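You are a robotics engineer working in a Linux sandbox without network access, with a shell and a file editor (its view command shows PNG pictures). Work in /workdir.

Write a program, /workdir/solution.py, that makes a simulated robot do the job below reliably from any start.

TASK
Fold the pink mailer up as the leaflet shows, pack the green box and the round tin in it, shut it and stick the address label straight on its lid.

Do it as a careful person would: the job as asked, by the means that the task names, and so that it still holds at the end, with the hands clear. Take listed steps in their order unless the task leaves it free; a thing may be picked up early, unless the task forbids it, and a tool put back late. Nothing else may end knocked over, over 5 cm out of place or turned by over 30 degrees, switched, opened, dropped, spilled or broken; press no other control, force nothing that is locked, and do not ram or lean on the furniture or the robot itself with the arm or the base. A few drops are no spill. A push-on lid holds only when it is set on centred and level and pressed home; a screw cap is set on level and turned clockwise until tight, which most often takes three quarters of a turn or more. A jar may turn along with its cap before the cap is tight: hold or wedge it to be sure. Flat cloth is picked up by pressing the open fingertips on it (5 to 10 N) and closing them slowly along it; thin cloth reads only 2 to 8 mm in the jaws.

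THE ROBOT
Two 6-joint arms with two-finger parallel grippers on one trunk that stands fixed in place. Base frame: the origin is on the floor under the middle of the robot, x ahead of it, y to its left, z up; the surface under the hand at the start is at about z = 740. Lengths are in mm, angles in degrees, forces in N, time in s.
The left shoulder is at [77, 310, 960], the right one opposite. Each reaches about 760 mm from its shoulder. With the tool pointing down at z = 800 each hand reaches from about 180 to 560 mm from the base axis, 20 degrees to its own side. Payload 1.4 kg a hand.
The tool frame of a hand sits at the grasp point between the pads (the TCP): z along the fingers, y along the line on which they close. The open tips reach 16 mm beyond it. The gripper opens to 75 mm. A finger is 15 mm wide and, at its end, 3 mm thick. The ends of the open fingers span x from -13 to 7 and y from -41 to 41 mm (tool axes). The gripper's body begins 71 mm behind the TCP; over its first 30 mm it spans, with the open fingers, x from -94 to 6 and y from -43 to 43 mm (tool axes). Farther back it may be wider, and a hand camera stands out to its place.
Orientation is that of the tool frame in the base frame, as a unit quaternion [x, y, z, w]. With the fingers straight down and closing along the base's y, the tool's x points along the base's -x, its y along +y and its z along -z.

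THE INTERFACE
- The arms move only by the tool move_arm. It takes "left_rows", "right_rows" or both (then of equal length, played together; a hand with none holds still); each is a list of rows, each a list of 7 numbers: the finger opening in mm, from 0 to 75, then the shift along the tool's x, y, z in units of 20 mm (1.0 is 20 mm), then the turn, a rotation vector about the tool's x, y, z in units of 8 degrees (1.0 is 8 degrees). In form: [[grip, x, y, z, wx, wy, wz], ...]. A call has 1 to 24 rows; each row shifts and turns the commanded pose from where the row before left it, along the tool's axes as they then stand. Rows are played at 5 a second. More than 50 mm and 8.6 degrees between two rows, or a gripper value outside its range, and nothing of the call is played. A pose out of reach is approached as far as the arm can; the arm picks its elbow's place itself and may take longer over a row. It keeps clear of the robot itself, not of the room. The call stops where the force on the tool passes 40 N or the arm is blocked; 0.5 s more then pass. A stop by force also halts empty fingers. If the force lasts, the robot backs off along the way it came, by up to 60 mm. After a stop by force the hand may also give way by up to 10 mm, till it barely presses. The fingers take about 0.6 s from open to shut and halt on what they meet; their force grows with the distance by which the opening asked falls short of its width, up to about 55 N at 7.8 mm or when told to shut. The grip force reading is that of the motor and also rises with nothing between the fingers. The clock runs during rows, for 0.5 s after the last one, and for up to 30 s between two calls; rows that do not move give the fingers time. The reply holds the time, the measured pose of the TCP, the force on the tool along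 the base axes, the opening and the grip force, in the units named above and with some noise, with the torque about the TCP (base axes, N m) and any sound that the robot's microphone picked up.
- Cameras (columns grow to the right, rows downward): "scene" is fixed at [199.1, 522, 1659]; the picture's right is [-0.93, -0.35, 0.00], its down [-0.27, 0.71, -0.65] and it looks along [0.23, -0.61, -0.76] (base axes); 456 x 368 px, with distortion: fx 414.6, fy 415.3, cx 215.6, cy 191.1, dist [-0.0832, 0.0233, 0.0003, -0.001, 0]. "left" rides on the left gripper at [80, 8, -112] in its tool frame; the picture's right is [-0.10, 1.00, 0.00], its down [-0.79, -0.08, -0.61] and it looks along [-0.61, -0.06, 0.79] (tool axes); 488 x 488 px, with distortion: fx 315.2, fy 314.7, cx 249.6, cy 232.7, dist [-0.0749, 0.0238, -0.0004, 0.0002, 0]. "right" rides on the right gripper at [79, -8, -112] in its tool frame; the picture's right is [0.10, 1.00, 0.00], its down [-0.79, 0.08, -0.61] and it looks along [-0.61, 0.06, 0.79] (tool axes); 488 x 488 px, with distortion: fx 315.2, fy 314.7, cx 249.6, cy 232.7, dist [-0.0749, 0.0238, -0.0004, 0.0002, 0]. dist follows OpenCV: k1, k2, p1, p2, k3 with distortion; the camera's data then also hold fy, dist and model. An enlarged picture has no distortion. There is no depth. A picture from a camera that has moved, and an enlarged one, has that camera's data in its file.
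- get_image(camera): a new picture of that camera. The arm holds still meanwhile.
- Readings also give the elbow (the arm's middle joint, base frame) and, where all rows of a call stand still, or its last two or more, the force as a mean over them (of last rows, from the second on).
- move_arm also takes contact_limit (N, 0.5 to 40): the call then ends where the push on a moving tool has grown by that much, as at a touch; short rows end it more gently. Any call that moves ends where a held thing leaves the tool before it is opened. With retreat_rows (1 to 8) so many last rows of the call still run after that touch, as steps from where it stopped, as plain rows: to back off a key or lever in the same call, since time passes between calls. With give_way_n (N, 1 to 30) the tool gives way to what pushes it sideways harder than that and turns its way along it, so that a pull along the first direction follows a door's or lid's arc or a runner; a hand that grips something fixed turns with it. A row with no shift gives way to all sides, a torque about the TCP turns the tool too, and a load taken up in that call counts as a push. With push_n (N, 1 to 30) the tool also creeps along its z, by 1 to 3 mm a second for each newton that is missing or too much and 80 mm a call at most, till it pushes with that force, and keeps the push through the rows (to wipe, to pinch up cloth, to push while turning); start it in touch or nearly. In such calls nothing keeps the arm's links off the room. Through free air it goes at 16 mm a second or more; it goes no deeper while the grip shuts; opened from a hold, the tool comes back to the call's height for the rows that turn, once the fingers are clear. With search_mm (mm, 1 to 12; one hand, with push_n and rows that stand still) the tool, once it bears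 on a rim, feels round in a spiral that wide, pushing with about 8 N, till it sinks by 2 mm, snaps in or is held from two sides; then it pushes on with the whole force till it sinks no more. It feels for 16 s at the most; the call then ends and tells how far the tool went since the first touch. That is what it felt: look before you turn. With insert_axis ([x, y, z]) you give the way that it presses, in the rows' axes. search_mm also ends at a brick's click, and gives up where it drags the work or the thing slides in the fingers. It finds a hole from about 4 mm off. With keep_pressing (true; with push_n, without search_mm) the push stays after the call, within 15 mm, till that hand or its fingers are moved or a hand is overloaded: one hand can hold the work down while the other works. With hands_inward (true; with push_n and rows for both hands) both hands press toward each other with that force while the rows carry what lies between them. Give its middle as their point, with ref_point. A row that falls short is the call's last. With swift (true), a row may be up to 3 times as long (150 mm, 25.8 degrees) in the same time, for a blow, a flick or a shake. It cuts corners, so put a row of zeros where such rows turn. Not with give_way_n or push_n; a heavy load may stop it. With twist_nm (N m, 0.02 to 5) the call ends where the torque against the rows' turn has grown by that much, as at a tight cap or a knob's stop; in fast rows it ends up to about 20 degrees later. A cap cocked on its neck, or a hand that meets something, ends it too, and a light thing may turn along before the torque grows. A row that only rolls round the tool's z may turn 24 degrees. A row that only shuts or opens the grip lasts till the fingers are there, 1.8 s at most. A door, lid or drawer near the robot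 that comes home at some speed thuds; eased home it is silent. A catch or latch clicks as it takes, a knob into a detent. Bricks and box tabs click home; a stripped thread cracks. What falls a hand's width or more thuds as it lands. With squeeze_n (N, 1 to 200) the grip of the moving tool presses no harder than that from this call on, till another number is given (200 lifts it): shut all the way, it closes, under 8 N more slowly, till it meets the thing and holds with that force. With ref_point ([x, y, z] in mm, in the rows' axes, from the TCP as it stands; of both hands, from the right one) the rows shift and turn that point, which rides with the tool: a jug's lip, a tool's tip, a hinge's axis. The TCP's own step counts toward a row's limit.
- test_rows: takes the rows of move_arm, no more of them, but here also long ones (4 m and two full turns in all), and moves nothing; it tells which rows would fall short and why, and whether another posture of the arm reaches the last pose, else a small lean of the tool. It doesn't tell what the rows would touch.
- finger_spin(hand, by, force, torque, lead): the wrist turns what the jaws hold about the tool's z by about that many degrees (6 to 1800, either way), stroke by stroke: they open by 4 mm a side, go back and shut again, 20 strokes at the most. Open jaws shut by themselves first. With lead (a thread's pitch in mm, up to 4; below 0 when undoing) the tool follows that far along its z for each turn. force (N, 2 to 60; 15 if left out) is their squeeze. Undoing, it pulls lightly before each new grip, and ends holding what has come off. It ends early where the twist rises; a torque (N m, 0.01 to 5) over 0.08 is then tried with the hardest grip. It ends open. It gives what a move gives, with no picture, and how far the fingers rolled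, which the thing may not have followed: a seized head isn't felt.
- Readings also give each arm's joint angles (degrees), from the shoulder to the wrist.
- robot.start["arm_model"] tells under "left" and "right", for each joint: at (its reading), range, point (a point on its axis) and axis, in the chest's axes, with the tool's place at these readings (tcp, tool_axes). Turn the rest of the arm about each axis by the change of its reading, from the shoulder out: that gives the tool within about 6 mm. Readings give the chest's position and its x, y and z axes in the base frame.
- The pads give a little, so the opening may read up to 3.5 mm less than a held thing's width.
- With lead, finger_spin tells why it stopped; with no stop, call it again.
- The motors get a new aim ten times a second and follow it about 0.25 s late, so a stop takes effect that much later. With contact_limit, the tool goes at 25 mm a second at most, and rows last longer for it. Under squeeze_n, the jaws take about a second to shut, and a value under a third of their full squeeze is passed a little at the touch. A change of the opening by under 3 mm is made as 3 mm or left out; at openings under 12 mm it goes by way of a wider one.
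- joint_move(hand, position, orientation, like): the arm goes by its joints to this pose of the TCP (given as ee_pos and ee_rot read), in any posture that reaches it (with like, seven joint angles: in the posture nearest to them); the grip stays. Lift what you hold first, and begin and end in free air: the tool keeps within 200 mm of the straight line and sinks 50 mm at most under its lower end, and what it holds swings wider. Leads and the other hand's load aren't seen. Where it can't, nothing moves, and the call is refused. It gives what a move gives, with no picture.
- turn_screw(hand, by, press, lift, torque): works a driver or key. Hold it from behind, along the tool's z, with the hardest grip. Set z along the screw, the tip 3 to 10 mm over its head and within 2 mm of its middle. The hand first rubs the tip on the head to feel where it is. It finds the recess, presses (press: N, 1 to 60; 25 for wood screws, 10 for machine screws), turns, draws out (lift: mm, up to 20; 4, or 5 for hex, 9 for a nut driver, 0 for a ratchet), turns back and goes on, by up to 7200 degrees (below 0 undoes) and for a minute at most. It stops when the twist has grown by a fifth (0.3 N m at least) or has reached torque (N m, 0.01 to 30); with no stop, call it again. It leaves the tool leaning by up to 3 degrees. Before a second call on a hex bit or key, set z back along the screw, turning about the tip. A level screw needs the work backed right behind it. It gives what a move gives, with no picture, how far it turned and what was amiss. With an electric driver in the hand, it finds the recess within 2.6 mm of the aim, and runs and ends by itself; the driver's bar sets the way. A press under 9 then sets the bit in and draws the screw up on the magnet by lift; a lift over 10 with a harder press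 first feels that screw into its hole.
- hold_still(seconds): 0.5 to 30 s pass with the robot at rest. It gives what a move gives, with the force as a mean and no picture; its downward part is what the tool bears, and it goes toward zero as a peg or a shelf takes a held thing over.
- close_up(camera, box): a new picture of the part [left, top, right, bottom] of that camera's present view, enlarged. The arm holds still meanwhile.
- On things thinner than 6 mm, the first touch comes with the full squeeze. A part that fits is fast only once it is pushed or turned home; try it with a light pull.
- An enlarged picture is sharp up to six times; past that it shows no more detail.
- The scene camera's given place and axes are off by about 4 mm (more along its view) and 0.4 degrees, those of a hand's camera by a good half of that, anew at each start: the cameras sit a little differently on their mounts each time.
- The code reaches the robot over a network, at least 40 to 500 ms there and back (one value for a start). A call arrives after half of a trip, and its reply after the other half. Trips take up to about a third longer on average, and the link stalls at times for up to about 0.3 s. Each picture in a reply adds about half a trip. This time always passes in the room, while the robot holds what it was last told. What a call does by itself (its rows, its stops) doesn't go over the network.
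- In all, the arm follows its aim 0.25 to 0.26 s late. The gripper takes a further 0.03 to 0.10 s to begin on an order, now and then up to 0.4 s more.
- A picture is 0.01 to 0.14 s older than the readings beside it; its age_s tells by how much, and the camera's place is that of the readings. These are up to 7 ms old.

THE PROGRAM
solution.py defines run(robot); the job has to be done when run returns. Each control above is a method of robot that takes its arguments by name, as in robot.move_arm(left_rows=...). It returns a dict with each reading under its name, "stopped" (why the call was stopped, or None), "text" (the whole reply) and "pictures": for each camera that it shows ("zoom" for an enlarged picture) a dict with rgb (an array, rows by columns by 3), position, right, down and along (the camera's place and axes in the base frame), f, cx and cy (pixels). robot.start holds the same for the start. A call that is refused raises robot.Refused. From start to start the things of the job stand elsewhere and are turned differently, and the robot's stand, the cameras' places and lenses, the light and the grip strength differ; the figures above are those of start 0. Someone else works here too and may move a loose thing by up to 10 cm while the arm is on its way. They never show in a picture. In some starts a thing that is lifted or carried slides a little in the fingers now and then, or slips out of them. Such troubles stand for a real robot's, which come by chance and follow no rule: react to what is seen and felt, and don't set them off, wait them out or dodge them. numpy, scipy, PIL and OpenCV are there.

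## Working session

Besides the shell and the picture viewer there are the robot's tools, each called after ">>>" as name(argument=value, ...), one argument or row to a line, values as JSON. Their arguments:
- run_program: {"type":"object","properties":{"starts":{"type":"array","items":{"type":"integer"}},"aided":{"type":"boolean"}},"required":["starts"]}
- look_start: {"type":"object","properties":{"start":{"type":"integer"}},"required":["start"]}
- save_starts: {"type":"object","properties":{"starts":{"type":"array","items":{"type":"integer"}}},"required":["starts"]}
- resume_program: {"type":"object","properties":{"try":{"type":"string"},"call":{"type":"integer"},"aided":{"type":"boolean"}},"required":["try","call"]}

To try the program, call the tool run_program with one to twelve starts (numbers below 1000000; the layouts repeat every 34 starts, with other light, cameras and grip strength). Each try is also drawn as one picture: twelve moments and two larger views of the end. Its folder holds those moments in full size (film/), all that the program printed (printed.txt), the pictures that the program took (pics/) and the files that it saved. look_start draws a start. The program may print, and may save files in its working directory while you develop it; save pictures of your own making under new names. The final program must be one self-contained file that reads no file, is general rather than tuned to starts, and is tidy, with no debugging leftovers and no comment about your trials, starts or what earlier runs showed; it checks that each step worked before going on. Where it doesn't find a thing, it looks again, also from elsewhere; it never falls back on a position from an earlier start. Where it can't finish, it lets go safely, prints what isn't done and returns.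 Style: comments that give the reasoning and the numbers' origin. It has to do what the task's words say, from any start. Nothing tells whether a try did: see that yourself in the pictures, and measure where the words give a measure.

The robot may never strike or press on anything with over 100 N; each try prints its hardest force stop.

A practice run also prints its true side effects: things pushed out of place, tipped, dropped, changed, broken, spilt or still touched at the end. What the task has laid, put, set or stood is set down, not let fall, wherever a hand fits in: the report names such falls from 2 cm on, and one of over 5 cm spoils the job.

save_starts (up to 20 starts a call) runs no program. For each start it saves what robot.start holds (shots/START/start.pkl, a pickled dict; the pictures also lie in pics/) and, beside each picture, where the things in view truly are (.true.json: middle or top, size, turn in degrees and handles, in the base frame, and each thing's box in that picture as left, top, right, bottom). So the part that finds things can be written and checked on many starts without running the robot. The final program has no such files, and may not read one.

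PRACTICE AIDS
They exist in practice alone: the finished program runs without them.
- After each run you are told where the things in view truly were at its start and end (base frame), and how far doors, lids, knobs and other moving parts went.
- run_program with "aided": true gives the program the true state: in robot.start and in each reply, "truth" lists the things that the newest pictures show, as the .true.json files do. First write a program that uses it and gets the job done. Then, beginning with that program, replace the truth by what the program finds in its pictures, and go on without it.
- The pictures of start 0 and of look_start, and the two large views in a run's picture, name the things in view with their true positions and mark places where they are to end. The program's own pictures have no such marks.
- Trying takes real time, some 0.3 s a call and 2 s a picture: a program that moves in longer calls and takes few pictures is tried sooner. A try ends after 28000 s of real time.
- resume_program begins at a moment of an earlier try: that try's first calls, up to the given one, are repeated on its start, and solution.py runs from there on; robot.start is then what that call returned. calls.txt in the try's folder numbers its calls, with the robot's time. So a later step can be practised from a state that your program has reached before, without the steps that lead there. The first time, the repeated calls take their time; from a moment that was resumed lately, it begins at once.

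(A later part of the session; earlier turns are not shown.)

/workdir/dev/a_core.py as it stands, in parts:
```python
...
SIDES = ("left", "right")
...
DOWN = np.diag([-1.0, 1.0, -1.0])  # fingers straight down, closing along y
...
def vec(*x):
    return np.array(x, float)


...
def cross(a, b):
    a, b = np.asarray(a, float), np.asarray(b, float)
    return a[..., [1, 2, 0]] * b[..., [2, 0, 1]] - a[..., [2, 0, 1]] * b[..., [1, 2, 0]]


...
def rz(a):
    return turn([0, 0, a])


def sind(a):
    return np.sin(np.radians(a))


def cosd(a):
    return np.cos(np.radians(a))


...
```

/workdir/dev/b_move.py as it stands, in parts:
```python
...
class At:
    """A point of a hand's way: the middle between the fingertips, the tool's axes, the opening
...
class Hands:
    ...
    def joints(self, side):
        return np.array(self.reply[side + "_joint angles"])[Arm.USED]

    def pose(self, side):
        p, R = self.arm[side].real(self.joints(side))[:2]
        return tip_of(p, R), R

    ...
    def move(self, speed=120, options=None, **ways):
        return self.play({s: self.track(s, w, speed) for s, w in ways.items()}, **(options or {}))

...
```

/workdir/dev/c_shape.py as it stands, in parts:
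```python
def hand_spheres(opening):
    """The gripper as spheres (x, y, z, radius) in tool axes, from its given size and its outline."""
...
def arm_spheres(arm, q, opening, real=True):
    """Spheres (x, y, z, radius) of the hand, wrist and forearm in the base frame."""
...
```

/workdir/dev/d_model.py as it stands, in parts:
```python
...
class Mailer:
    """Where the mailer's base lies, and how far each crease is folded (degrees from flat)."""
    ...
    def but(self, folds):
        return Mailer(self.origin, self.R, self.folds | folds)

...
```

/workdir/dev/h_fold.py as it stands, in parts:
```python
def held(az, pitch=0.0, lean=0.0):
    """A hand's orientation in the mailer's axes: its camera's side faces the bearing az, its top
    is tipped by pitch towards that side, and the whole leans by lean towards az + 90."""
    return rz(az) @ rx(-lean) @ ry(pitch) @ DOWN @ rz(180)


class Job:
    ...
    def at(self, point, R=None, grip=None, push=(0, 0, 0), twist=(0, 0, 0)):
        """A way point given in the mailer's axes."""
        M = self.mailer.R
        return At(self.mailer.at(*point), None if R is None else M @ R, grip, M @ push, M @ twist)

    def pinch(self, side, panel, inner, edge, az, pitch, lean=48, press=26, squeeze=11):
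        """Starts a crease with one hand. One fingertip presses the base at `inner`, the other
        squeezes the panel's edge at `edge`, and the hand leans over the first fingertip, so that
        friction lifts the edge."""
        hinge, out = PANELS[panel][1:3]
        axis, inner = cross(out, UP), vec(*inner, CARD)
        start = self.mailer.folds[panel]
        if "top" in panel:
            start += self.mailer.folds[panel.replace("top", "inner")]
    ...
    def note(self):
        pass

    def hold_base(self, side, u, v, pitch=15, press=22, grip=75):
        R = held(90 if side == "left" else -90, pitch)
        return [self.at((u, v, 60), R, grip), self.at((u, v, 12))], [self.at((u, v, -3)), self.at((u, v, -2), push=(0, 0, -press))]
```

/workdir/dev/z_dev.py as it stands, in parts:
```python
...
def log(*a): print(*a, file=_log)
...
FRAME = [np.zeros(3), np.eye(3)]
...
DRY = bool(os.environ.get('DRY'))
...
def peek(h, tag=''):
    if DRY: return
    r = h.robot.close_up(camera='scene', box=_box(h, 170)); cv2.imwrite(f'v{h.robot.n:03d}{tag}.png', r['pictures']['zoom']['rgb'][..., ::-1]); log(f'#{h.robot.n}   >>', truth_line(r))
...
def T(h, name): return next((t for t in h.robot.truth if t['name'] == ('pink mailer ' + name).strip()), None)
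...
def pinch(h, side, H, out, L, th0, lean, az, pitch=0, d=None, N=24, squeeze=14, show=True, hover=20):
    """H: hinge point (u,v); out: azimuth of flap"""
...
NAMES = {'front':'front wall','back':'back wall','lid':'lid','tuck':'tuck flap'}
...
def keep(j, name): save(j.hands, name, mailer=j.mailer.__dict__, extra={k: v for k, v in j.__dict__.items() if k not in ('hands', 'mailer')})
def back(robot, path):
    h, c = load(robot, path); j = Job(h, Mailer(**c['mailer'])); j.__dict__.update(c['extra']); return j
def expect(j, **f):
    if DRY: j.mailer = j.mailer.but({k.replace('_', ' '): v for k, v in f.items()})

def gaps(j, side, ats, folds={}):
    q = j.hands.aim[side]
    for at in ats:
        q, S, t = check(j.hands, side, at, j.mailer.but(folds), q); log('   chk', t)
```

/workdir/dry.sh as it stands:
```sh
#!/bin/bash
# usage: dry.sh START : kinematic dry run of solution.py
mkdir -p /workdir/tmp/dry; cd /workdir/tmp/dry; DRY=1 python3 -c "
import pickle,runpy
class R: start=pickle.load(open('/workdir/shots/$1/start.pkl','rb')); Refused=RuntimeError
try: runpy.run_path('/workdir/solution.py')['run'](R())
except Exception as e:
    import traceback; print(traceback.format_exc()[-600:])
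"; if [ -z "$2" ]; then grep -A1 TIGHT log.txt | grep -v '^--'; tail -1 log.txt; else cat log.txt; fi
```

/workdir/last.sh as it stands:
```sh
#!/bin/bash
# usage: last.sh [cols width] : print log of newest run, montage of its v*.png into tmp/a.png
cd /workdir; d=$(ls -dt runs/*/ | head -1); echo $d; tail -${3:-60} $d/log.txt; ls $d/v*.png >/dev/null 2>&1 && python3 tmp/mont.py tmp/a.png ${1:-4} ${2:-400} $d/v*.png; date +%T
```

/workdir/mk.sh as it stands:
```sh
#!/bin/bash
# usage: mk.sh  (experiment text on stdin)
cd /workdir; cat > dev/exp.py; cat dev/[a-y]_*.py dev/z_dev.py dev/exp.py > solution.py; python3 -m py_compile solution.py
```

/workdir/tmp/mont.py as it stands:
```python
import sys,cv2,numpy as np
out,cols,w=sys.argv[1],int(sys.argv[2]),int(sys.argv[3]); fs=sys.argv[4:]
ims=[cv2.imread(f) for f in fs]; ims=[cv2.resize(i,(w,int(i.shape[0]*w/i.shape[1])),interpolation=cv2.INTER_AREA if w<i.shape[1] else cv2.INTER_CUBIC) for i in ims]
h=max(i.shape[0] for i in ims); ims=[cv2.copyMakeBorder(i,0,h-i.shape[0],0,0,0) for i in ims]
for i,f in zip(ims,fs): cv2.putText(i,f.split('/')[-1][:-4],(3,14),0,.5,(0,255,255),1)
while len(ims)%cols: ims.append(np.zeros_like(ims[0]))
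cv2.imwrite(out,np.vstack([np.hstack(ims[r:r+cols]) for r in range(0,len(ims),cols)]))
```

>>> run_program(
  starts=[5],
  aided=true,
)

```text
start 5: the program ran to its end; ended at 40 s after 23 calls; force stops 0; side effects: mo mailer is still touched; mo mailer front is still touched; mo mailer left dust is still touched; picture: runs/033_start5/film.png
truly, at the start (base frame, mm): pink mailer middle [338.0, -79.0, 741.0], turned -88.0 degrees; green box middle [502.0, 187.0, 749.0], turned -137.0 degrees; pink mailer inside top [342.0, -79.0, 743.0], turned -88.0 degrees; round tin middle [325.0, 218.0, 748.0], turned -100.0 degrees; address label middle [443.0, -295.0, 815.0], turned -103.0 degrees; pink mailer left front ear middle [252.0, 26.0, 741.0], turned to -0.0 degrees (shut 90.0, open 0.0); pink mailer left wall top middle [332.0, 70.0, 741.0], turned to 0.0 degrees (shut 90.0, open 0.0); pink mailer left inner wall middle [331.0, 102.0, 741.0], turned to 0.0 degrees (shut 90.0, open 0.0); pink mailer left outer wall middle [333.0, 38.0, 741.0], turned to -0.0 degrees (shut 90.0, open 0.0); pink mailer right front ear middle [260.0, -191.0, 741.0], turned to -0.0 degrees (shut 90.0, open 0.0); pink mailer right outer wall middle [342.0, -197.0, 741.0], turned to -0.0 degrees (shut 90.0, open 0.0); pink mailer front wall middle [255.0, -82.0, 741.0], turned to 0.0 degrees (shut 90.0, open 0.0); pink mailer right wall top middle [343.0, -229.0, 741.0], turned to 0.0 degrees (shut 90.0, open 0.0); pink mailer left back ear middle [415.0, 32.0, 741.0], turned to 0.0 degrees (shut 90.0, open 0.0); pink mailer right inner wall middle [344.0, -261.0, 741.0], turned to 0.0 degrees (shut 90.0, open 0.0); pink mailer right back ear middle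 [423.0, -185.0, 741.0], turned to 0.0 degrees (shut 90.0, open 0.0)
truly, at the end (base frame, mm): pink mailer middle [337.0, -79.0, 741.0], turned -87.0 degrees; green box middle [502.0, 187.0, 749.0], turned -137.0 degrees; pink mailer inside top [341.0, -79.0, 743.0], turned -87.0 degrees; round tin middle [325.0, 218.0, 748.0], turned -100.0 degrees; address label middle [443.0, -295.0, 815.0], turned -103.0 degrees; pink mailer left lid wing middle [397.0, 22.0, 852.0], turned to 8.8 degrees (shut 90.0, open 0.0); pink mailer right outer wall middle [342.0, -197.0, 741.0], turned to 0.0 degrees (shut 90.0, open 0.0); pink mailer right front ear middle [260.0, -191.0, 741.0], turned to 0.1 degrees (shut 90.0, open 0.0); pink mailer right wall top middle [343.0, -229.0, 742.0], turned to -0.0 degrees (shut 90.0, open 0.0); pink mailer right back ear middle [401.0, -185.0, 769.0], turned to 0.0 degrees (shut 90.0, open 0.0); pink mailer left back ear middle [387.0, 32.0, 769.0], turned to 8.8 degrees (shut 90.0, open 0.0); pink mailer front wall middle [254.0, -83.0, 741.0], turned to 0.0 degrees (shut 90.0, open 0.0); pink mailer back wall middle [396.0, -76.0, 770.0], turned to 78.5 degrees (shut 90.0, open 0.0); pink mailer right inner wall middle [345.0, -261.0, 742.0], turned to -0.0 degrees (shut 90.0, open 0.0); pink mailer lid middle [405.0, -76.0, 851.0], turned to 8.3 degrees (shut 90.0, open 0.0); pink mailer left outer wall middle [331.0, 38.0, 742.0], turned to 0.0 degrees (shut 90.0, open 0.0)
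truly, parts that move: pink mailer left front ear turns from 90 (shut) to 0 (open) degrees: -0 at the start, -0 to -0 on the way, -0 at the end; pink mailer left wall top turns from 90 (shut) to 0 (open) degrees: 0 at the start, 0 to 0 on the way, -0 at the end; pink mailer left inner wall turns from 90 (shut) to 0 (open) degrees: 0 at the start, 0 to 0 on the way, -0 at the end; pink mailer left outer wall turns from 90 (shut) to 0 (open) degrees: -0 at the start, -0 to 0.2 on the way, 0 at the end; pink mailer right front ear turns from 90 (shut) to 0 (open) degrees: -0 at the start, -0 to 0.1 on the way, 0.1 at the end; pink mailer right outer wall turns from 90 (shut) to 0 (open) degrees: -0 at the start, -0 to -0 on the way, 0 at the end; pink mailer front wall turns from 90 (shut) to 0 (open) degrees: 0 at the start, 0 to 0.1 on the way, 0 at the end; pink mailer right wall top turns from 90 (shut) to 0 (open) degrees: 0 at the start, 0 to 0 on the way, -0 at the end
```

```bash
cd /workdir && ./last.sh 4 400 70
```

```text
runs/033_start5/
#3 5.3 R at [-18.6 -63.6  61.8] d [1.4 1.4 1.8] r [-0.  -0.6  0.2] F [-0.3  1.3  1.9] w 75.0 g 0.0 
#3 5.3 L at [ 71.  140.5 120.8] d [1.  0.5 0.8] r [-0.  -0.2  0.2] F [ 1.8 -0.8  0.4] w 75.0 g 0.1 
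#4 6.3 R at [-16.9 -64.   14.2] d [3.1 1.  2.2] r [ 0.  -0.6  0.1] F [2.9 2.2 0.3] w 75.0 g 0.1 
#5 9.2 R at [-24.2 -64.3   0.6] d [-4.2  0.7  2.6] r [-0.5  1.   0.1] F [ 0.4 -0.4 25. ] w 74.9 g 0.0 
#6 11.0 L at [79.6 88.4 14.9] d [ 2.3 -0.1  4.1] r [-0.4 -0.3 -0.2] F [-5.2  4.8  1.6] w 75.0 g 0.0 
#7 14.2 L at [77.  87.6 -3.3] d [-0.3 -0.9 -1.1] r [-0.1  0.2 -0.4] F [ 2.2 -1.4 24.3] w 75.0 g 0.0 
#8 20.4 L at [75.1 87.1 -3.3] d [-2.2 -1.4 -1.1] r [-0.3  0.6 -0.2] F [ 0.6  0.6 25.1] w 69.5 g 14.2 
#9 24.4 L at [61.1 86.6 15.4] d [-2.8 -0.7 -7.4] r [ 0.3  1.1 -1.2] F [ 4.2 -1.8 21. ] w 57.3 g 5.9 
#10   >> M[337.0, -79.0, 741.0] 2.0 tilt 0 Lbe=21 B=42
#11 29.6 L at [65.3 91.9 55.6] d [ 1.3  4.6 -4.4] r [ 0.8 -0.3 -0.1] F [-1.5  1.5 -2.1] w 74.8 g 0.0 
#12   >> M[337.0, -79.0, 741.0] 3.0 tilt 0 Lbe=9 Lw=-1 B=15
SAVED s0 call 12
#13 31.8 L at [160.6 122.2  17.9] d [-0.7  1.2  3.4] r [ 0.2 -0.4  0.2] F [ 2.2 -1.1  1.5] w 74.8 g 0.1 
#14 33.0 L at [161.3 122.    4.4] d [0.  1.  2.9] r [ 0.3 -0.3  0.3] F [-1.6  1.   1.6] w 74.8 g 0.1 
#15   >> M[337.0, -79.0, 741.0] 3.0 tilt 0 Lw=-1 Lbe=9 B=15 lid=-1
#16 34.0 L at [154.3 120.1   6. ] d [-0.1 -0.9  1.3] r [-0.1  0.2 -0.1] F [ 9.2 -2.3  0.6] w 74.9 g 0.7 
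#17   >> M[337.0, -79.0, 741.0] 3.0 tilt 0 Lw=-1 Lbe=9 B=15 lid=-1
SAVED s1 call 17
#18 35.5 L at [144.6 119.3  30.4] d [ 3.8  1.8 -0.7] r [ 0.5 -0.3  0.2] F [10.4 -2.4 -2.4] w 75.0 g 0.5 
#19   >> M[337.0, -79.0, 741.0] 3.0 tilt 0 Lw=2 Lbe=9 B=23 lid=2
#20 38.1 L at [108.3 113.5  79.9] d [ 8.2  9.3 -3.3] r [ 1.7 -0.5  1.7] F [-0.7  4.   0.4] w 66.6 g 1.7 
#21   >> M[337.0, -79.0, 741.0] 3.0 tilt 0 Lw=11 Lbe=9 B=42 lid=9
#22 40.3 L at [ 42.3 104.8 106. ] d [ 0.3  4.8 -4.4] r [1.4 0.4 0.8] F [4.8 1.3 0. ] w 45.2 g 0.6 
#23   >> M[337.0, -79.0, 741.0] 3.0 tilt 0 Lw=9 Lbe=9 B=78 lid=8
SAVED s2 call 23
13:38:09
```

```bash
cd /workdir && ./mk.sh <<'E'
def w_(a): return vec(cosd(a),0,sind(a))
def lid(j,B,L,g,v=62,push=(0,0,0),off=0,plane=None,shift=(0,0,0),out=0,M=0):
    R=held(90,45,(L if plane is None else plane)-90); n=vec(sind(L),0,-cosd(L))
    c=vec(54,v,1.4)+58*w_(B); tip=c+62*w_(L)+n*off
    return j.at(tip+shift-out*R[:,2],R,g,push,cross(vec(54,20,0)-tip,push)+vec(0,-M,0))
def run(robot):
    j=back(robot,'033_start5/s2'); h=j.hands
    h.move(left=[lid(j,88,97,45,100,(-1,0,0),-21,90),lid(j,88,97,45,62,(-1,0,0),-21,90)],speed=60); j.note()
    h.move(left=[lid(j,90,93,20,62,off=-8)]+[lid(j,90,92,0)]*4,speed=60); j.note()
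    h.move(left=[lid(j,90,90,0,push=(-1,0,-9),M=130)],speed=60); j.note()
    h.move(right=[At(h.pose('right')[0]+[0,0,3]),j.at((-20,-70,50)),j.at((-20,-230,140))]); j.note(); keep(j,'s0')
    h.move(left=[lid(j,B,B,0,push=(0,0,-9),M=130+(B-90)*2) for B in (100,110,120)],speed=60); j.note()
    h.move(left=[lid(j,B,B,0,push=(0,0,-10),M=130+(B-90)*3) for B in (130,138)],speed=60); j.note()
    h.move(left=[lid(j,B,B,0,push=(0,0,-(B-70)/7),M=(B-80)*3) for B in (125,110,95)],speed=60); j.note()
    h.move(left=[lid(j,88,88,0,shift=(25,0,0))],speed=60); j.note(); keep(j,'s1')
    h.move(left=[lid(j,88,88,50,shift=(25,0,0))]*3+[lid(j,88,88,50,shift=(25,0,0),out=100)]); j.look(); keep(j,'s2')
E
./dry.sh 5
```

```text
    TIGHT body -17 arms 99
#29 l [-35.2  62.   81.7] q [ 68.  21. 159. -47. 101. -42.]
    TIGHT body -3 arms 99
#30 l [ 43.5  62.  120.9] q [ 38.  17. 119.   7.  62. -38.]
SAVED s2 call 32
```

>>> resume_program(
  try="runs/033_start5",
  call=23,
  aided=true,
)

```text
start 5: the program ran to its end; ended at 62 s after 19 calls; force stops 0; side effects: none; picture: runs/034_start5/film.png
truly, at the start (base frame, mm): pink mailer middle [338.0, -79.0, 741.0], turned -88.0 degrees; green box middle [502.0, 187.0, 749.0], turned -137.0 degrees; pink mailer inside top [342.0, -79.0, 743.0], turned -88.0 degrees; round tin middle [325.0, 218.0, 748.0], turned -100.0 degrees; address label middle [443.0, -295.0, 815.0], turned -103.0 degrees; pink mailer left front ear middle [252.0, 26.0, 741.0], turned to -0.0 degrees (shut 90.0, open 0.0); pink mailer left wall top middle [332.0, 70.0, 741.0], turned to 0.0 degrees (shut 90.0, open 0.0); pink mailer left inner wall middle [331.0, 102.0, 741.0], turned to 0.0 degrees (shut 90.0, open 0.0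); pink mailer left outer wall middle [333.0, 38.0, 741.0], turned to -0.0 degrees (shut 90.0, open 0.0); pink mailer right front ear middle [260.0, -191.0, 741.0], turned to -0.0 degrees (shut 90.0, open 0.0); pink mailer right outer wall middle [342.0, -197.0, 741.0], turned to -0.0 degrees (shut 90.0, open 0.0); pink mailer front wall middle [255.0, -82.0, 741.0], turned to 0.0 degrees (shut 90.0, open 0.0); pink mailer right wall top middle [343.0, -229.0, 741.0], turned to 0.0 degrees (shut 90.0, open 0.0); pink mailer left back ear middle [415.0, 32.0, 741.0], turned to 0.0 degrees (shut 90.0, open 0.0); pink mailer right inner wall middle [344.0, -261.0, 741.0], turned to 0.0 degrees (shut 90.0, open 0.0); pink mailer right back ear middle [423.0, -185.0, 741.0], turned to 0.0 degrees (shut 90.0, open 0.0)
truly, at the end (base frame, mm): pink mailer middle [348.0, -98.0, 741.0], turned -89.0 degrees; green box middle [502.0, 187.0, 749.0], turned -137.0 degrees; pink mailer inside top [352.0, -98.0, 743.0], turned -89.0 degrees; round tin middle [325.0, 218.0, 748.0], turned -100.0 degrees; address label middle [443.0, -295.0, 815.0], turned -103.0 degrees; pink mailer left lid wing middle [439.0, 2.0, 845.0], turned to 4.7 degrees (shut 90.0, open 0.0); pink mailer right inner wall middle [352.0, -280.0, 742.0], turned to -0.1 degrees (shut 90.0, open 0.0); pink mailer right wall top middle [352.0, -248.0, 742.0], turned to -0.1 degrees (shut 90.0, open 0.0); pink mailer tuck flap middle [471.0, -95.0, 916.0], turned to -1.3 degrees (shut 90.0, open 0.0); pink mailer right lid wing middle [445.0, -194.0, 845.0], turned to 0.0 degrees (shut 90.0, open 0.0); pink mailer left back ear middle [408.0, 12.0, 768.0], turned to 5.6 degrees (shut 90.0, open 0.0); pink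 mailer right outer wall middle [351.0, -216.0, 742.0], turned to 0.1 degrees (shut 90.0, open 0.0); pink mailer right back ear middle [416.0, -205.0, 767.0], turned to -1.3 degrees (shut 90.0, open 0.0); pink mailer lid middle [443.0, -96.0, 844.0], turned to 1.1 degrees (shut 90.0, open 0.0); pink mailer right front ear middle [269.0, -209.0, 742.0], turned to 0.5 degrees (shut 90.0, open 0.0); label feeder middle [485.0, -305.0, 777.0], turned -103.0 degrees
truly, parts that move: pink mailer left front ear turns from 90 (shut) to 0 (open) degrees: -0 at the start, -0 to 0.3 on the way, 0.3 at the end; pink mailer left wall top turns from 90 (shut) to 0 (open) degrees: 0 at the start, 0 to 1.1 on the way, 1 at the end; pink mailer left inner wall turns from 90 (shut) to 0 (open) degrees: 0 at the start, 0 to 0.2 on the way, 0.2 at the end; pink mailer left outer wall turns from 90 (shut) to 0 (open) degrees: -0 at the start, -0.4 to 2.5 on the way, 2.5 at the end; pink mailer right front ear turns from 90 (shut) to 0 (open) degrees: -0 at the start, -0 to 0.5 on the way, 0.5 at the end; pink mailer right outer wall turns from 90 (shut) to 0 (open) degrees: -0 at the start, -0 to 0.4 on the way, 0.1 at the end; pink mailer front wall turns from 90 (shut) to 0 (open) degrees: 0 at the start, 0 to 0.2 on the way, 0.2 at the end; pink mailer right wall top turns from 90 (shut) to 0 (open) degrees: 0 at the start, -0.1 to 0 on the way, -0.1 at the end
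```

```bash
cd /workdir && ./last.sh 5 360 70
```

```text
runs/034_start5/
    ! the right forearm leant on something, up to 4 N
#24 42.4 L at [ 39.9  82.5 111.6] d [12.2 20.5 -6.7] r [ 3.7 -0.6  4.3] F [5.4 4.5 2.7] w 45.5 g 2.4 
#25   >> M[336.0, -79.0, 741.0] 3.0 tilt 0 Lw=10 Lbe=9 lid=6 B=82 tuck=-2
    ! the right forearm leant on something, up to 8 N
#26 44.4 L at [ 60.4  81.8 113.9] d [ 8.6 19.8 -7.4] r [ 3.3 -0.   4.2] F [1.  5.6 0. ] w 2.2 g 51.1 
#27   >> M[334.0, -78.0, 742.0] 4.0 tilt 0 Lw=3 lid=16 Lbe=9 B=76 tuck=-4
#28 45.9 L at [ 58.8  82.6 110.7] d [  4.8  20.6 -10.7] r [ 4.4 -0.3  2.8] F [-0.   3.9 12.5] w 2.1 g 51.2 
#29   >> M[334.0, -78.0, 741.0] 4.0 tilt 0 Lw=2 lid=15 Lbe=9 B=76 tuck=-1
#30 50.5 R at [ -20.  -228.4  140. ] d [ 0.   1.6 -0. ] r [-0.  -0.6  0.2] F [-0.8  0.9 -0.9] w 75.0 g 0.1 
#31   >> M[334.0, -78.0, 741.0] 4.0 tilt 0 Lw=2 lid=15 Lbe=9 tuck=-1 B=76
SAVED s0 call 31
#32 52.5 L at [ -5.3  71.2 101.1] d [ 0.7  9.2 -4.3] r [2.  0.7 1.5] F [ 0.1 -0.2 12.3] w 2.1 g 50.9 
#33   >> M[324.0, -89.0, 742.0] 0.0 tilt 0 Lw=4 lid=14 Lbe=8 tuck=-1 Lt=1 B=106
    TIGHT body -17 arms 99
    ! left hand out of reach, approached as far as the arm can: row 3 (row 3: the arm would meet the robot's body; short by 8.0 mm and 4.0 degrees)
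#34 53.9 L at [-31.2  72.   79.6] d [ 4.  10.  -2.1] r [ 3.2 10.4 -0. ] F [-1.   0.2  9.4] w 2.2 g 51.0 
#36   >> M[328.0, -93.0, 741.0] -1.0 tilt 0 Lw=2 lid=3 Lbe=1 tuck=-1 Lt=1 B=128
#37 57.6 L at [ 41.3  68.7 114.2] d [-2.2  6.7 -6.8] r [ 1.8 -0.1  0.2] F [-2.1  0.6  1.9] w 2.1 g 51.5 
#38   >> M[328.0, -94.0, 745.0] -3.0 tilt 2 Lw=6 lid=1 Lbe=6 tuck=-1 Lo=2 B=95 Lt=1
#39 59.1 L at [ 81.1  63.7 119.2] d [-2.1  1.7 -2.1] r [0.6 0.3 0.4] F [-3.5  2.1  0.9] w 2.1 g 50.6 
#40   >> M[351.0, -102.0, 750.0] -1.0 tilt 4 Lw=4 lid=3 Lbe=6 tuck=-1 B=84 Lo=2 Lt=1
SAVED s1 call 40
#41 61.8 L at [ 84.8 133.7 186.9] d [-0.8  1.  -5.1] r [0.1 0.6 0.3] F [-1.2  0.5 -2.4] w 50.1 g 0.1 
#42   >> M[348.0, -98.0, 741.0] 1.0 tilt 0 Lw=5 tuck=-1 Lbe=6 Rbe=-1 lid=1
SAVED s2 call 42
13:43:04
```

View /workdir/tmp/a.png

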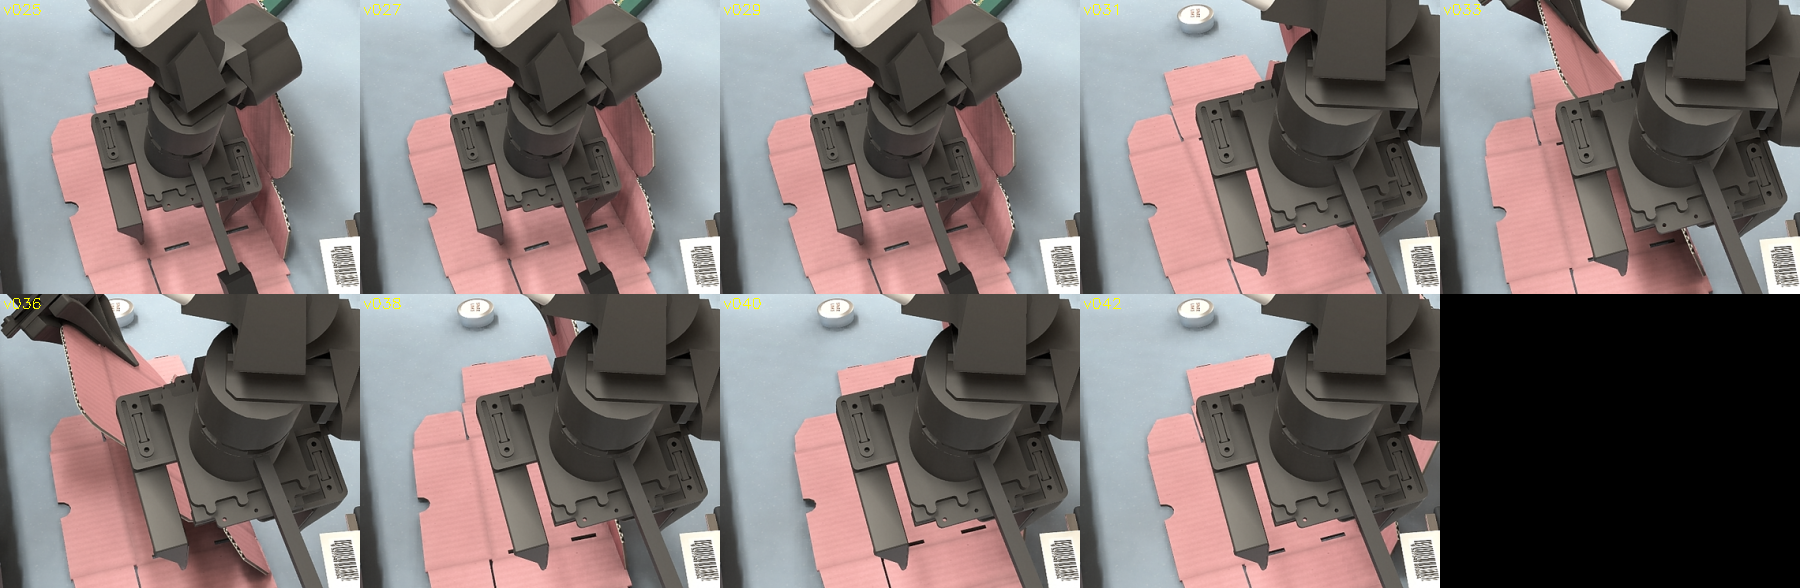

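```bash
cd /workdir && cat >> dev/z_dev.py <<'E'

def touch(j, m=None, tag=''):
    """non-fingertip parts near the mailer"""
    h = j.hands; m = m or j.mailer
    for s in SIDES:
        S = arm_spheres(h.arm[s], h.joints(s), h.goal[s].grip); H = hand_spheres(h.goal[s].grip)
        body = np.r_[H[:, 2] < -25, np.ones(len(S) - len(H), bool)]
        g = {k: v for k, v in m.gaps(S[body]).items() if v < 5}; t = (S[body, 2] - S[body, 3]).min() - 740
        if g or t < 10: log(f'    NEAR{tag} {s[0].upper()}', ' '.join(f'{k}:{v:.0f}' for k, v in g.items()), f'table {t:.0f}' if t < 10 else '')
def true_mailer(j):
    h = j.hands; folds = dict(j.mailer.folds); m = T(h, '')
    for k, n in NAMES.items():
        if T(h, n): folds[k] = T(h, n)['now']
    if not T(h, 'back wall') and T(h, 'lid') and m:
        d = rz(-m['yaw'] - 90) @ (np.subtract(T(h, 'lid')['centre'], m['centre'])); folds['back'] = np.degrees(np.arctan2(d[2], d[0] - 54)) - folds['lid'] * 0.47
    return Mailer(vec(*m['centre'][:2], 740), rz(m['yaw'] + 90), folds) if m else j.mailer.but(folds)
def _note(self, **f):
    expect(self, **f)
    if DRY: touch(self)
    else: peek(self.hands); touch(self, true_mailer(self))
Job.note = _note
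def _look(self):
    h = self.hands
    if not DRY:
        peek(h); m = true_mailer(self); FRAME[:] = m.origin, m.R; self.mailer = m
    else: FRAME[:] = self.mailer.origin, self.mailer.R
Job.look = _look
def away(s): return At(vec(130, 560 if s=='left' else -560, 990), rz(60 if s=='left' else -60) @ DOWN, 75)
def w_(a): return vec(cosd(a), 0, sind(a))
E
./mk.sh <<'E'
def fr(j,th,s,lean,g,f,v=-20,gap=0):
    R=held(-90,15,lean); up=vec(sind(lean),0,cosd(lean)); y=vec(cosd(lean),0,-sind(lean))
    H=vec(-54,v,1.4); w=vec(-cosd(th),0,sind(th)); n=vec(sind(th),0,cosd(th))
    tip=H+57.5*w-1.4*n-s*up if th<90+lean else H+(57.5-s)*w-1.4*n
    push=f*(y if th<90+lean else n)
    return j.at(tip+y*(g/2-gap),R,g,push,cross(-y*g/2,push))
def run(robot):
    j=back(robot,'034_start5/s2'); h=j.hands; j.mailer=j.mailer.but({'back':68})
    a,b=j.hold_base('left',-5,60,pitch=42,grip=50)
    h.move(left=[j.at((20,200,170),held(90,42),50),j.at((-5,110,110))]+a,right=[j.at((-79,-30,90),held(-90,8),75)]); h.move(left=b,speed=40); j.note()
    j.pinch('right','front',(-41.5,-25),(-111.5,-25),-90,8,lean=32,press=22); expect(j,front=13); j.look(); keep(j,'s0')
    F0=j.mailer.folds['front']; s0=57.5*sind(F0)
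    w=fr(j,F0,s0,-12,60,0,gap=7)
    h.move(right=[At(w.tip+[0,0,45],w.R,60),At(w.tip+[0,0,10])]); h.move(right=[At(w.tip-[0,0,4]),At(w.tip-[0,0,2])],speed=40); j.note()
    def P_(t): return fr(j,t,np.interp(t,[F0,40,90],[s0+1,16,13]),np.interp(t,[30,80],[-12,0]),np.interp(t,[40,90],[60,30]),np.interp(t,[F0,50,90,135],[2,2.5,3,5]))
    for lo,hi in ((F0,41),(45,91),(95,141)):
        h.move(right=[P_(t) for t in np.arange(lo,hi,5.)],speed=60); j.note(front=hi)
    h.move(right=[P_(t) for t in (125,110)]+[fr(j,t,13,0,30,0) for t in (95,80,70)],speed=60); j.note(front=80)
    h.move(right=[At(h.goal['right'].tip+[0,0,50])]); j.look(); keep(j,'s1')
E
./dry.sh 5 all | grep -B1 -E "NEAR|TIGHT|Fail|Error"
```

```text
    TIGHT body 71 arms -18
#43 l [-5. 60. 12.] q [ 44.  33. 122. -13.  61. -33.] r [-79. -30.  90.] q [ 46.   8. 126.  38.  88. -48.]
    TIGHT body 73 arms 3
--
#48 r [-70.4 -25.   17.8] q [ 35.  46. 104.  44.  74. -63.]
    NEAR R lid:3 tuck:4 
--
#53 r [-40.4 -20.   45.9] q [ 38.  17. 126.  21.  84. -55.]
    NEAR L front:1 left front ear:-1 
```

```bash
cd /workdir && sed -e "s/j.hold_base('left',-5,60,pitch=42,grip=50)/j.hold_base('left',22,66,pitch=42,grip=26)/; s/held(90,42),50),j.at((-5,110,110))/held(90,42),26),j.at((22,110,110))/; s/(-79,-30,90),held(-90,8)/(-79,-55,90),held(-90,10)/; s/(-41.5,-25),(-111.5,-25),-90,8/(-41.5,-45),(-111.5,-45),-90,10/; s/v=-20,gap=0/v=-35,gap=0/" dev/exp.py > tmp/e.py; ./mk.sh < tmp/e.py; ./dry.sh 5 all | grep -B1 -E "NEAR|TIGHT|Fail|Error"
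```

```text
    TIGHT body 72 arms 9
--
#48 r [-70.4 -45.   17.8] q [ 32.  44. 108.  43.  73. -66.]
    NEAR R lid:1 tuck:2 
--
#54 r [ -5.8 -35.   31.1] q [ 33.  24. 122.  20.  83. -61.]
    NEAR L front:5 left front ear:4 
```

>>> resume_program(
  try="runs/034_start5",
  call=42,
  aided=true,
)

```text
start 5: the program crashed; ended at 73 s after 7 calls; force stops 1, the hardest at 40 N; side effects: mo mailer is still touched; picture: runs/035_start5/film.png
truly, at the start (base frame, mm): pink mailer middle [338.0, -79.0, 741.0], turned -88.0 degrees; green box middle [502.0, 187.0, 749.0], turned -137.0 degrees; pink mailer inside top [342.0, -79.0, 743.0], turned -88.0 degrees; round tin middle [325.0, 218.0, 748.0], turned -100.0 degrees; address label middle [443.0, -295.0, 815.0], turned -103.0 degrees; pink mailer left front ear middle [252.0, 26.0, 741.0], turned to -0.0 degrees (shut 90.0, open 0.0); pink mailer left wall top middle [332.0, 70.0, 741.0], turned to 0.0 degrees (shut 90.0, open 0.0); pink mailer left inner wall middle [331.0, 102.0, 741.0], turned to 0.0 degrees (shut 90.0, open 0.0); pink mailer left outer wall middle [333.0, 38.0, 741.0], turned to -0.0 degrees (shut 90.0, open 0.0); pink mailer right front ear middle [260.0, -191.0, 741.0], turned to -0.0 degrees (shut 90.0, open 0.0); pink mailer right outer wall middle [342.0, -197.0, 741.0], turned to -0.0 degrees (shut 90.0, open 0.0); pink mailer front wall middle [255.0, -82.0, 741.0], turned to 0.0 degrees (shut 90.0, open 0.0); pink mailer right wall top middle [343.0, -229.0, 741.0], turned to 0.0 degrees (shut 90.0, open 0.0); pink mailer left back ear middle [415.0, 32.0, 741.0], turned to 0.0 degrees (shut 90.0, open 0.0); pink mailer right inner wall middle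 [344.0, -261.0, 741.0], turned to 0.0 degrees (shut 90.0, open 0.0); pink mailer right back ear middle [423.0, -185.0, 741.0], turned to 0.0 degrees (shut 90.0, open 0.0)
truly, at the end (base frame, mm): pink mailer middle [350.0, -100.0, 741.0], turned -89.0 degrees; green box middle [502.0, 187.0, 749.0], turned -137.0 degrees; pink mailer inside top [354.0, -100.0, 743.0], turned -89.0 degrees; round tin middle [325.0, 218.0, 748.0], turned -100.0 degrees; address label middle [443.0, -295.0, 815.0], turned -103.0 degrees; pink mailer front wall middle [267.0, -102.0, 742.0], turned to 0.2 degrees (shut 90.0, open 0.0); pink mailer left back ear middle [410.0, 10.0, 768.0], turned to 5.6 degrees (shut 90.0, open 0.0); pink mailer left outer wall middle [347.0, 17.0, 742.0], turned to 0.5 degrees (shut 90.0, open 0.0); pink mailer right front ear middle [271.0, -211.0, 742.0], turned to 0.5 degrees (shut 90.0, open 0.0); pink mailer back wall middle [416.0, -99.0, 768.0], turned to 66.5 degrees (shut 90.0, open 0.0); pink mailer left wall top middle [346.0, 50.0, 742.0], turned to 1.0 degrees (shut 90.0, open 0.0); pink mailer right outer wall middle [353.0, -218.0, 742.0], turned to 0.1 degrees (shut 90.0, open 0.0); pink mailer left lid wing middle [443.0, 0.0, 844.0], turned to 4.7 degrees (shut 90.0, open 0.0); pink mailer left front ear middle [266.0, 7.0, 742.0], turned to 1.2 degrees (shut 90.0, open 0.0); pink mailer left inner wall middle [346.0, 81.0, 743.0], turned to 0.2 degrees (shut 90.0, open 0.0); pink mailer lid middle [447.0, -98.0, 843.0], turned to 0.9 degrees (shut 90.0, open 0.0)
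truly, parts that move: pink mailer left front ear turns from 90 (shut) to 0 (open) degrees: -0 at the start, -0 to 1.2 on the way, 1.2 at the end; pink mailer left wall top turns from 90 (shut) to 0 (open) degrees: 0 at the start, 0 to 1.1 on the way, 1 at the end; pink mailer left inner wall turns from 90 (shut) to 0 (open) degrees: 0 at the start, 0 to 0.2 on the way, 0.2 at the end; pink mailer left outer wall turns from 90 (shut) to 0 (open) degrees: -0 at the start, -0.4 to 2.5 on the way, 0.5 at the end; pink mailer right front ear turns from 90 (shut) to 0 (open) degrees: -0 at the start, -0 to 0.5 on the way, 0.5 at the end; pink mailer right outer wall turns from 90 (shut) to 0 (open) degrees: -0 at the start, -0 to 0.4 on the way, 0.1 at the end; pink mailer front wall turns from 90 (shut) to 0 (open) degrees: 0 at the start, 0 to 0.2 on the way, 0.2 at the end; pink mailer right wall top turns from 90 (shut) to 0 (open) degrees: 0 at the start, -0.1 to 0 on the way, -0.1 at the end
Traceback (most recent call last):
  File "solution.py", line 672, in run
    j.pinch('right','front',(-41.5,-45),(-111.5,-45),-90,10,lean=32,press=22); expect(j,front=13); j.look(); keep(j,'s0')
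    ~~~~~~~^^^^^^^^^^^^^^^^^^^^^^^^^^^^^^^^^^^^^^^^^^^^^^^^^^^^^^^^^^^^^^^^^^
  File "solution.py", line 404, in pinch
    self.hands.move(**{side: [At(down.tip, down.R, 45, down.push, down.twist)] * 4}, options=dict(squeeze_n=squeeze))
    ~~~~~~~~~~~~~~~^^^^^^^^^^^^^^^^^^^^^^^^^^^^^^^^^^^^^^^^^^^^^^^^^^^^^^^^^^^^^^^^^^^^^^^^^^^^^^^^^^^^^^^^^^^^^^^^^^
  File "solution.py", line 237, in move
    return self.play({s: self.track(s, w, speed) for s, w in ways.items()}, **(options or {}))
           ~~~~~~~~~^^^^^^^^^^^^^^^^^^^^^^^^^^^^^^^^^^^^^^^^^^^^^^^^^^^^^^^^^^^^^^^^^^^^^^^^^^
  File "solution.py", line 535, in play_checked
    return _play(self, tracks, **options)
  File "solution.py", line 232, in play
    self.anchor(side)
    ~~~~~~~~~~~^^^^^^
  File "solution.py", line 184, in anchor
    self.reply = self.robot.joint_move(hand=side, position=p.tolist(),
                 ~~~~~~~~~~~~~~~~~~~~~^^^^^^^^^^^^^^^^^^^^^^^^^^^^^^^^
  File "solution.py", line 480, in g
    r = f(**kw); s.n += 1
Refused: it found no way there; nothing moved
```

```bash
cd /workdir && ./last.sh 5 360 70; tail -3 $(ls -dt runs/*/ | head -1)calls.txt
```

```text
runs/035_start5/
    TIGHT body 72 arms 9
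#43 65.2 L at [23.4 66.  14.2] d [ 1.4 -0.   2.2] r [-0.2 -0.  -0.3] F [-1.   1.4  4.4] w 26.3 g 0.1 
#43 65.2 R at [-80.  -56.   89.8] d [-1.  -1.  -0.2] r [0.  0.1 0.3] F [-1.  -0.1  0.2] w 75.0 g 0.1 
#44 68.0 L at [14.9 65.6 -0.7] d [-7.1 -0.4  1.3] r [ 0.4  1.3 -0.5] F [ 3.3 -0.8 23.1] w 26.3 g 0.1 
#45   >> M[349.0, -100.0, 741.0] 1.0 tilt 0 Lbe=6 Lt=1 B=67 Lfe=1 Lw=5 lid=1
#46 69.6 R at [-77.3 -44.2  11.7] d [1.7 0.8 0.9] r [ 0.1 -0.5  0.4] F [ 0.3 -0.2  1.9] w 75.0 g 0.1 
#47 72.4 R at [-81.2 -44.3  -1.7] d [-2.2  0.7  0.5] r [0.1 0.8 0.2] F [ 2.   0.1 23.3] w 74.8 g 0.1 
    ! stopped in row 1 (right hand): the force on the tool passed its limit at 40 N (the readings are from after the stop); the commanded pose is now the measured one
#48 73.2 R at [-74.6 -43.    1.3] d [4.4 2.  3.5] r [-0.2 -0.7  0.4] F [ 1.1 -0.7  0. ] w 71.8 g 0.1 stopped in row 1 (right hand): the force on the tool passed its limit at 40 N (the readings are from after the stop); the commanded pose is now the measured one
13:46:22
46 69.6 s move_arm
47 72.4 s move_arm
48 73.2 s move_arm
```

```bash
cd /workdir && python3 - <<'E'
s=open('dev/b_move.py').read()
s=s.replace('''        self.reply = self.robot.joint_move(hand=side, position=p.tolist(),
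                                           orientation=Rotation.from_matrix(R).as_quat().tolist(),
                                           like=np.insert(q, 2, 0.0).tolist())
''','''        try:
            self.reply = self.robot.joint_move(hand=side, position=p.tolist(),
                                               orientation=Rotation.from_matrix(R).as_quat().tolist(),
                                               like=np.insert(q, 2, 0.0).tolist())
        except self.robot.Refused:  # a stop has set the command to the measured pose anyway
            pass
''')
open('dev/b_move.py','w').write(s)
s=open('dev/h_fold.py').read()
s=s.replace("press=26, squeeze=11","press=20, squeeze=7")
open('dev/h_fold.py','w').write(s)
E
sed -e "s/,press=22)/)/" dev/exp.py > tmp/e.py; ./mk.sh < tmp/e.py
```

```text
(no output)
```

>>> resume_program(
  try="runs/034_start5",
  call=42,
  aided=true,
)

```text
start 5: the program ran to its end; ended at 100 s after 23 calls; force stops 0; side effects: mo mailer is still touched; picture: runs/036_start5/film.png
truly, at the start (base frame, mm): pink mailer middle [338.0, -79.0, 741.0], turned -88.0 degrees; green box middle [502.0, 187.0, 749.0], turned -137.0 degrees; pink mailer inside top [342.0, -79.0, 743.0], turned -88.0 degrees; round tin middle [325.0, 218.0, 748.0], turned -100.0 degrees; address label middle [443.0, -295.0, 815.0], turned -103.0 degrees; pink mailer left front ear middle [252.0, 26.0, 741.0], turned to -0.0 degrees (shut 90.0, open 0.0); pink mailer left wall top middle [332.0, 70.0, 741.0], turned to 0.0 degrees (shut 90.0, open 0.0); pink mailer left inner wall middle [331.0, 102.0, 741.0], turned to 0.0 degrees (shut 90.0, open 0.0); pink mailer left outer wall middle [333.0, 38.0, 741.0],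 turned to -0.0 degrees (shut 90.0, open 0.0); pink mailer right front ear middle [260.0, -191.0, 741.0], turned to -0.0 degrees (shut 90.0, open 0.0); pink mailer right outer wall middle [342.0, -197.0, 741.0], turned to -0.0 degrees (shut 90.0, open 0.0); pink mailer front wall middle [255.0, -82.0, 741.0], turned to 0.0 degrees (shut 90.0, open 0.0); pink mailer right wall top middle [343.0, -229.0, 741.0], turned to 0.0 degrees (shut 90.0, open 0.0); pink mailer left back ear middle [415.0, 32.0, 741.0], turned to 0.0 degrees (shut 90.0, open 0.0); pink mailer right inner wall middle [344.0, -261.0, 741.0], turned to 0.0 degrees (shut 90.0, open 0.0); pink mailer right back ear middle [423.0, -185.0, 741.0], turned to 0.0 degrees (shut 90.0, open 0.0)
truly, at the end (base frame, mm): pink mailer middle [359.0, -102.0, 741.0], turned -83.0 degrees; green box middle [502.0, 187.0, 749.0], turned -137.0 degrees; pink mailer inside top [363.0, -101.0, 743.0], turned -83.0 degrees; round tin middle [325.0, 218.0, 748.0], turned -100.0 degrees; address label middle [443.0, -295.0, 815.0], turned -103.0 degrees; pink mailer left outer wall middle [345.0, 15.0, 742.0], turned to 0.4 degrees (shut 90.0, open 0.0); pink mailer left back ear middle [409.0, 13.0, 768.0], turned to 5.6 degrees (shut 90.0, open 0.0); pink mailer left wall top middle [341.0, 47.0, 742.0], turned to 1.0 degrees (shut 90.0, open 0.0); pink mailer back wall middle [424.0, -94.0, 768.0], turned to 66.3 degrees (shut 90.0, open 0.0); pink mailer front wall middle [283.0, -111.0, 760.0], turned to 39.0 degrees (shut 90.0, open 0.0); pink mailer left front ear middle [271.0, -3.0, 759.0], turned to 1.2 degrees (shut 90.0, open 0.0); pink mailer left inner wall middle [338.0, 78.0, 743.0], turned to 0.2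 degrees (shut 90.0, open 0.0); pink mailer left lid wing middle [443.0, 7.0, 844.0], turned to 4.7 degrees (shut 90.0, open 0.0); pink mailer right front ear middle [296.0, -219.0, 759.0], turned to 0.5 degrees (shut 90.0, open 0.0); pink mailer lid middle [456.0, -91.0, 843.0], turned to 1.0 degrees (shut 90.0, open 0.0); pink mailer right outer wall middle [372.0, -219.0, 742.0], turned to 0.2 degrees (shut 90.0, open 0.0)
truly, parts that move: pink mailer left front ear turns from 90 (shut) to 0 (open) degrees: -0 at the start, -0 to 1.2 on the way, 1.2 at the end; pink mailer left wall top turns from 90 (shut) to 0 (open) degrees: 0 at the start, 0 to 1 on the way, 1 at the end; pink mailer left inner wall turns from 90 (shut) to 0 (open) degrees: 0 at the start, 0 to 0.2 on the way, 0.2 at the end; pink mailer left outer wall turns from 90 (shut) to 0 (open) degrees: -0 at the start, -0 to 0.5 on the way, 0.4 at the end; pink mailer right front ear turns from 90 (shut) to 0 (open) degrees: -0 at the start, -0 to 0.5 on the way, 0.5 at the end; pink mailer right outer wall turns from 90 (shut) to 0 (open) degrees: -0 at the start, -0 to 0.2 on the way, 0.2 at the end; pink mailer front wall turns from 90 (shut) to 0 (open) degrees: 0 at the start, 0 to 71.9 on the way, 39 at the end; pink mailer right wall top turns from 90 (shut) to 0 (open) degrees: 0 at the start, -0.1 to 0 on the way, -0.1 at the end
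```

```bash
cd /workdir && ./last.sh 5 360 70; tail -3 $(ls -dt runs/*/ | head -1)calls.txt
```

```text
runs/036_start5/
    TIGHT body 72 arms 9
#43 65.2 L at [22.8 65.9 13.8] d [ 0.8 -0.1  1.8] r [-0.1 -0.2 -0. ] F [0.2 0.2 3.5] w 26.3 g 0.1 
#43 65.2 R at [-79.4 -56.2  89.8] d [-0.4 -1.2 -0.2] r [-0.1 -0.2  0.2] F [-1.  -0.2  0.3] w 75.0 g 0.1 
#44 68.0 L at [14.8 65.9 -0.6] d [-7.2 -0.1  1.4] r [ 0.4  1.3 -0.4] F [ 1.5 -0.2 23.7] w 26.3 g 0.1 
#45   >> M[349.0, -100.0, 741.0] 1.0 tilt 0 Lbe=6 Lt=1 B=67 Lfe=1 Lw=5 lid=1
#46 69.5 R at [-77.5 -44.2  11.6] d [1.5 0.8 0.8] r [ 0.1 -0.2  0.4] F [-0.7 -1.2  2.2] w 75.0 g 0.0 
#47 72.2 R at [-79.8 -43.3  -1. ] d [-0.8  1.7  1.2] r [0.3 0.6 0.3] F [ 0.7  0.6 23.1] w 74.8 g 0.1 
#48 78.4 R at [-80.9 -43.4  -1.2] d [-1.9  1.6  1. ] r [0.2 0.7 0.3] F [ 0.2  1.1 21.3] w 72.9 g 5.4 
#49 81.5 R at [-69.6 -44.4  15.2] d [ 0.8  0.6 -2.6] r [-0.5 -0.8  0.5] F [-0.6  1.9 17.8] w 62.7 g 6.7 
#50   >> M[349.0, -100.0, 741.0] 1.0 tilt 0 F=34 Lbe=6 Lt=1 B=67 Lfe=1 Lw=5 lid=1
#51 85.5 R at [-71.3 -44.   57.8] d [-0.9  1.  -2.2] r [ 0.2 -0.1  0.2] F [-0.6  0.7 -1.8] w 75.0 g 0.1 
#52   >> M[349.0, -100.0, 741.0] 1.0 tilt 0 Lbe=6 Lt=1 F=13 B=67 Lfe=1 Lw=5 lid=1
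SAVED s0 call 52
#53 87.1 R at [-83.2 -33.1  15.6] d [1.9 1.9 0.4] r [ 0.1 -0.4  0.4] F [-1.1 -1.9  2.7] w 60.1 g 0.0 
#54 88.3 R at [-82.6 -33.3   7. ] d [2.4 1.7 3.9] r [ 0.  -0.4  0.3] F [-1.5 -1.   8.6] w 60.1 g 0.0 
#55   >> M[349.0, -100.0, 741.0] 1.0 tilt 0 F=13 Lbe=6 Lt=1 B=67 Lfe=1 Lw=5 lid=1
#56 90.3 R at [-70.1 -34.4  23. ] d [-2.4  0.6 -2.5] r [0.2 0.2 0.3] F [-1.   0.9 -5.1] w 60.3 g 0.9 
#57   >> M[349.0, -100.0, 741.0] 1.0 tilt 0 F=30 Lbe=6 Lt=1 B=67 Lfe=1 Lw=5 lid=1
#58 93.1 R at [-58.6 -45.2  42.5] d [-18.2 -10.2  -3.4] r [-2.   3.3 -0.1] F [-9.9 -3.6 -0.2] w 30.6 g 1.9 
#59   >> M[357.0, -102.0, 741.0] 6.0 tilt 0 F=53 Lbe=6 Lt=1 B=66 Lfe=1 Lw=5 lid=1
#60 95.9 R at [-42.9 -46.4  32.8] d [-37.1 -11.4   1.7] r [-2.6  7.1  0.1] F [-10.   -1.1  12.3] w 30.9 g 4.5 
#61   >> M[359.0, -102.0, 741.0] 7.0 tilt 0 F=72 Lbe=6 Lt=1 B=66 Lfe=1 Lw=5
#62 98.1 R at [-64.9 -39.5  39. ] d [-5.  -4.5 -3. ] r [-1.2  1.3 -0.1] F [ 4.2  2.  -1.6] w 30.2 g 0.1 
#63   >> M[359.0, -102.0, 741.0] 7.0 tilt 0 F=49 Lbe=6 Lt=1 B=66 Lfe=1 Lw=5 lid=1
#64 99.5 R at [-60.  -35.7  89.6] d [-0.  -0.7 -2.4] r [-0.1 -0.1  0.2] F [-2.3 -0.2 -2.6] w 30.0 g 0.1 
#65   >> M[359.0, -102.0, 741.0] 7.0 tilt 0 Lbe=6 Lt=1 B=66 F=39 Lfe=1 Lw=5 lid=1
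SAVED s1 call 65
13:48:42
63 98.2 s close_up
64 99.5 s move_arm
65 99.6 s close_up
```

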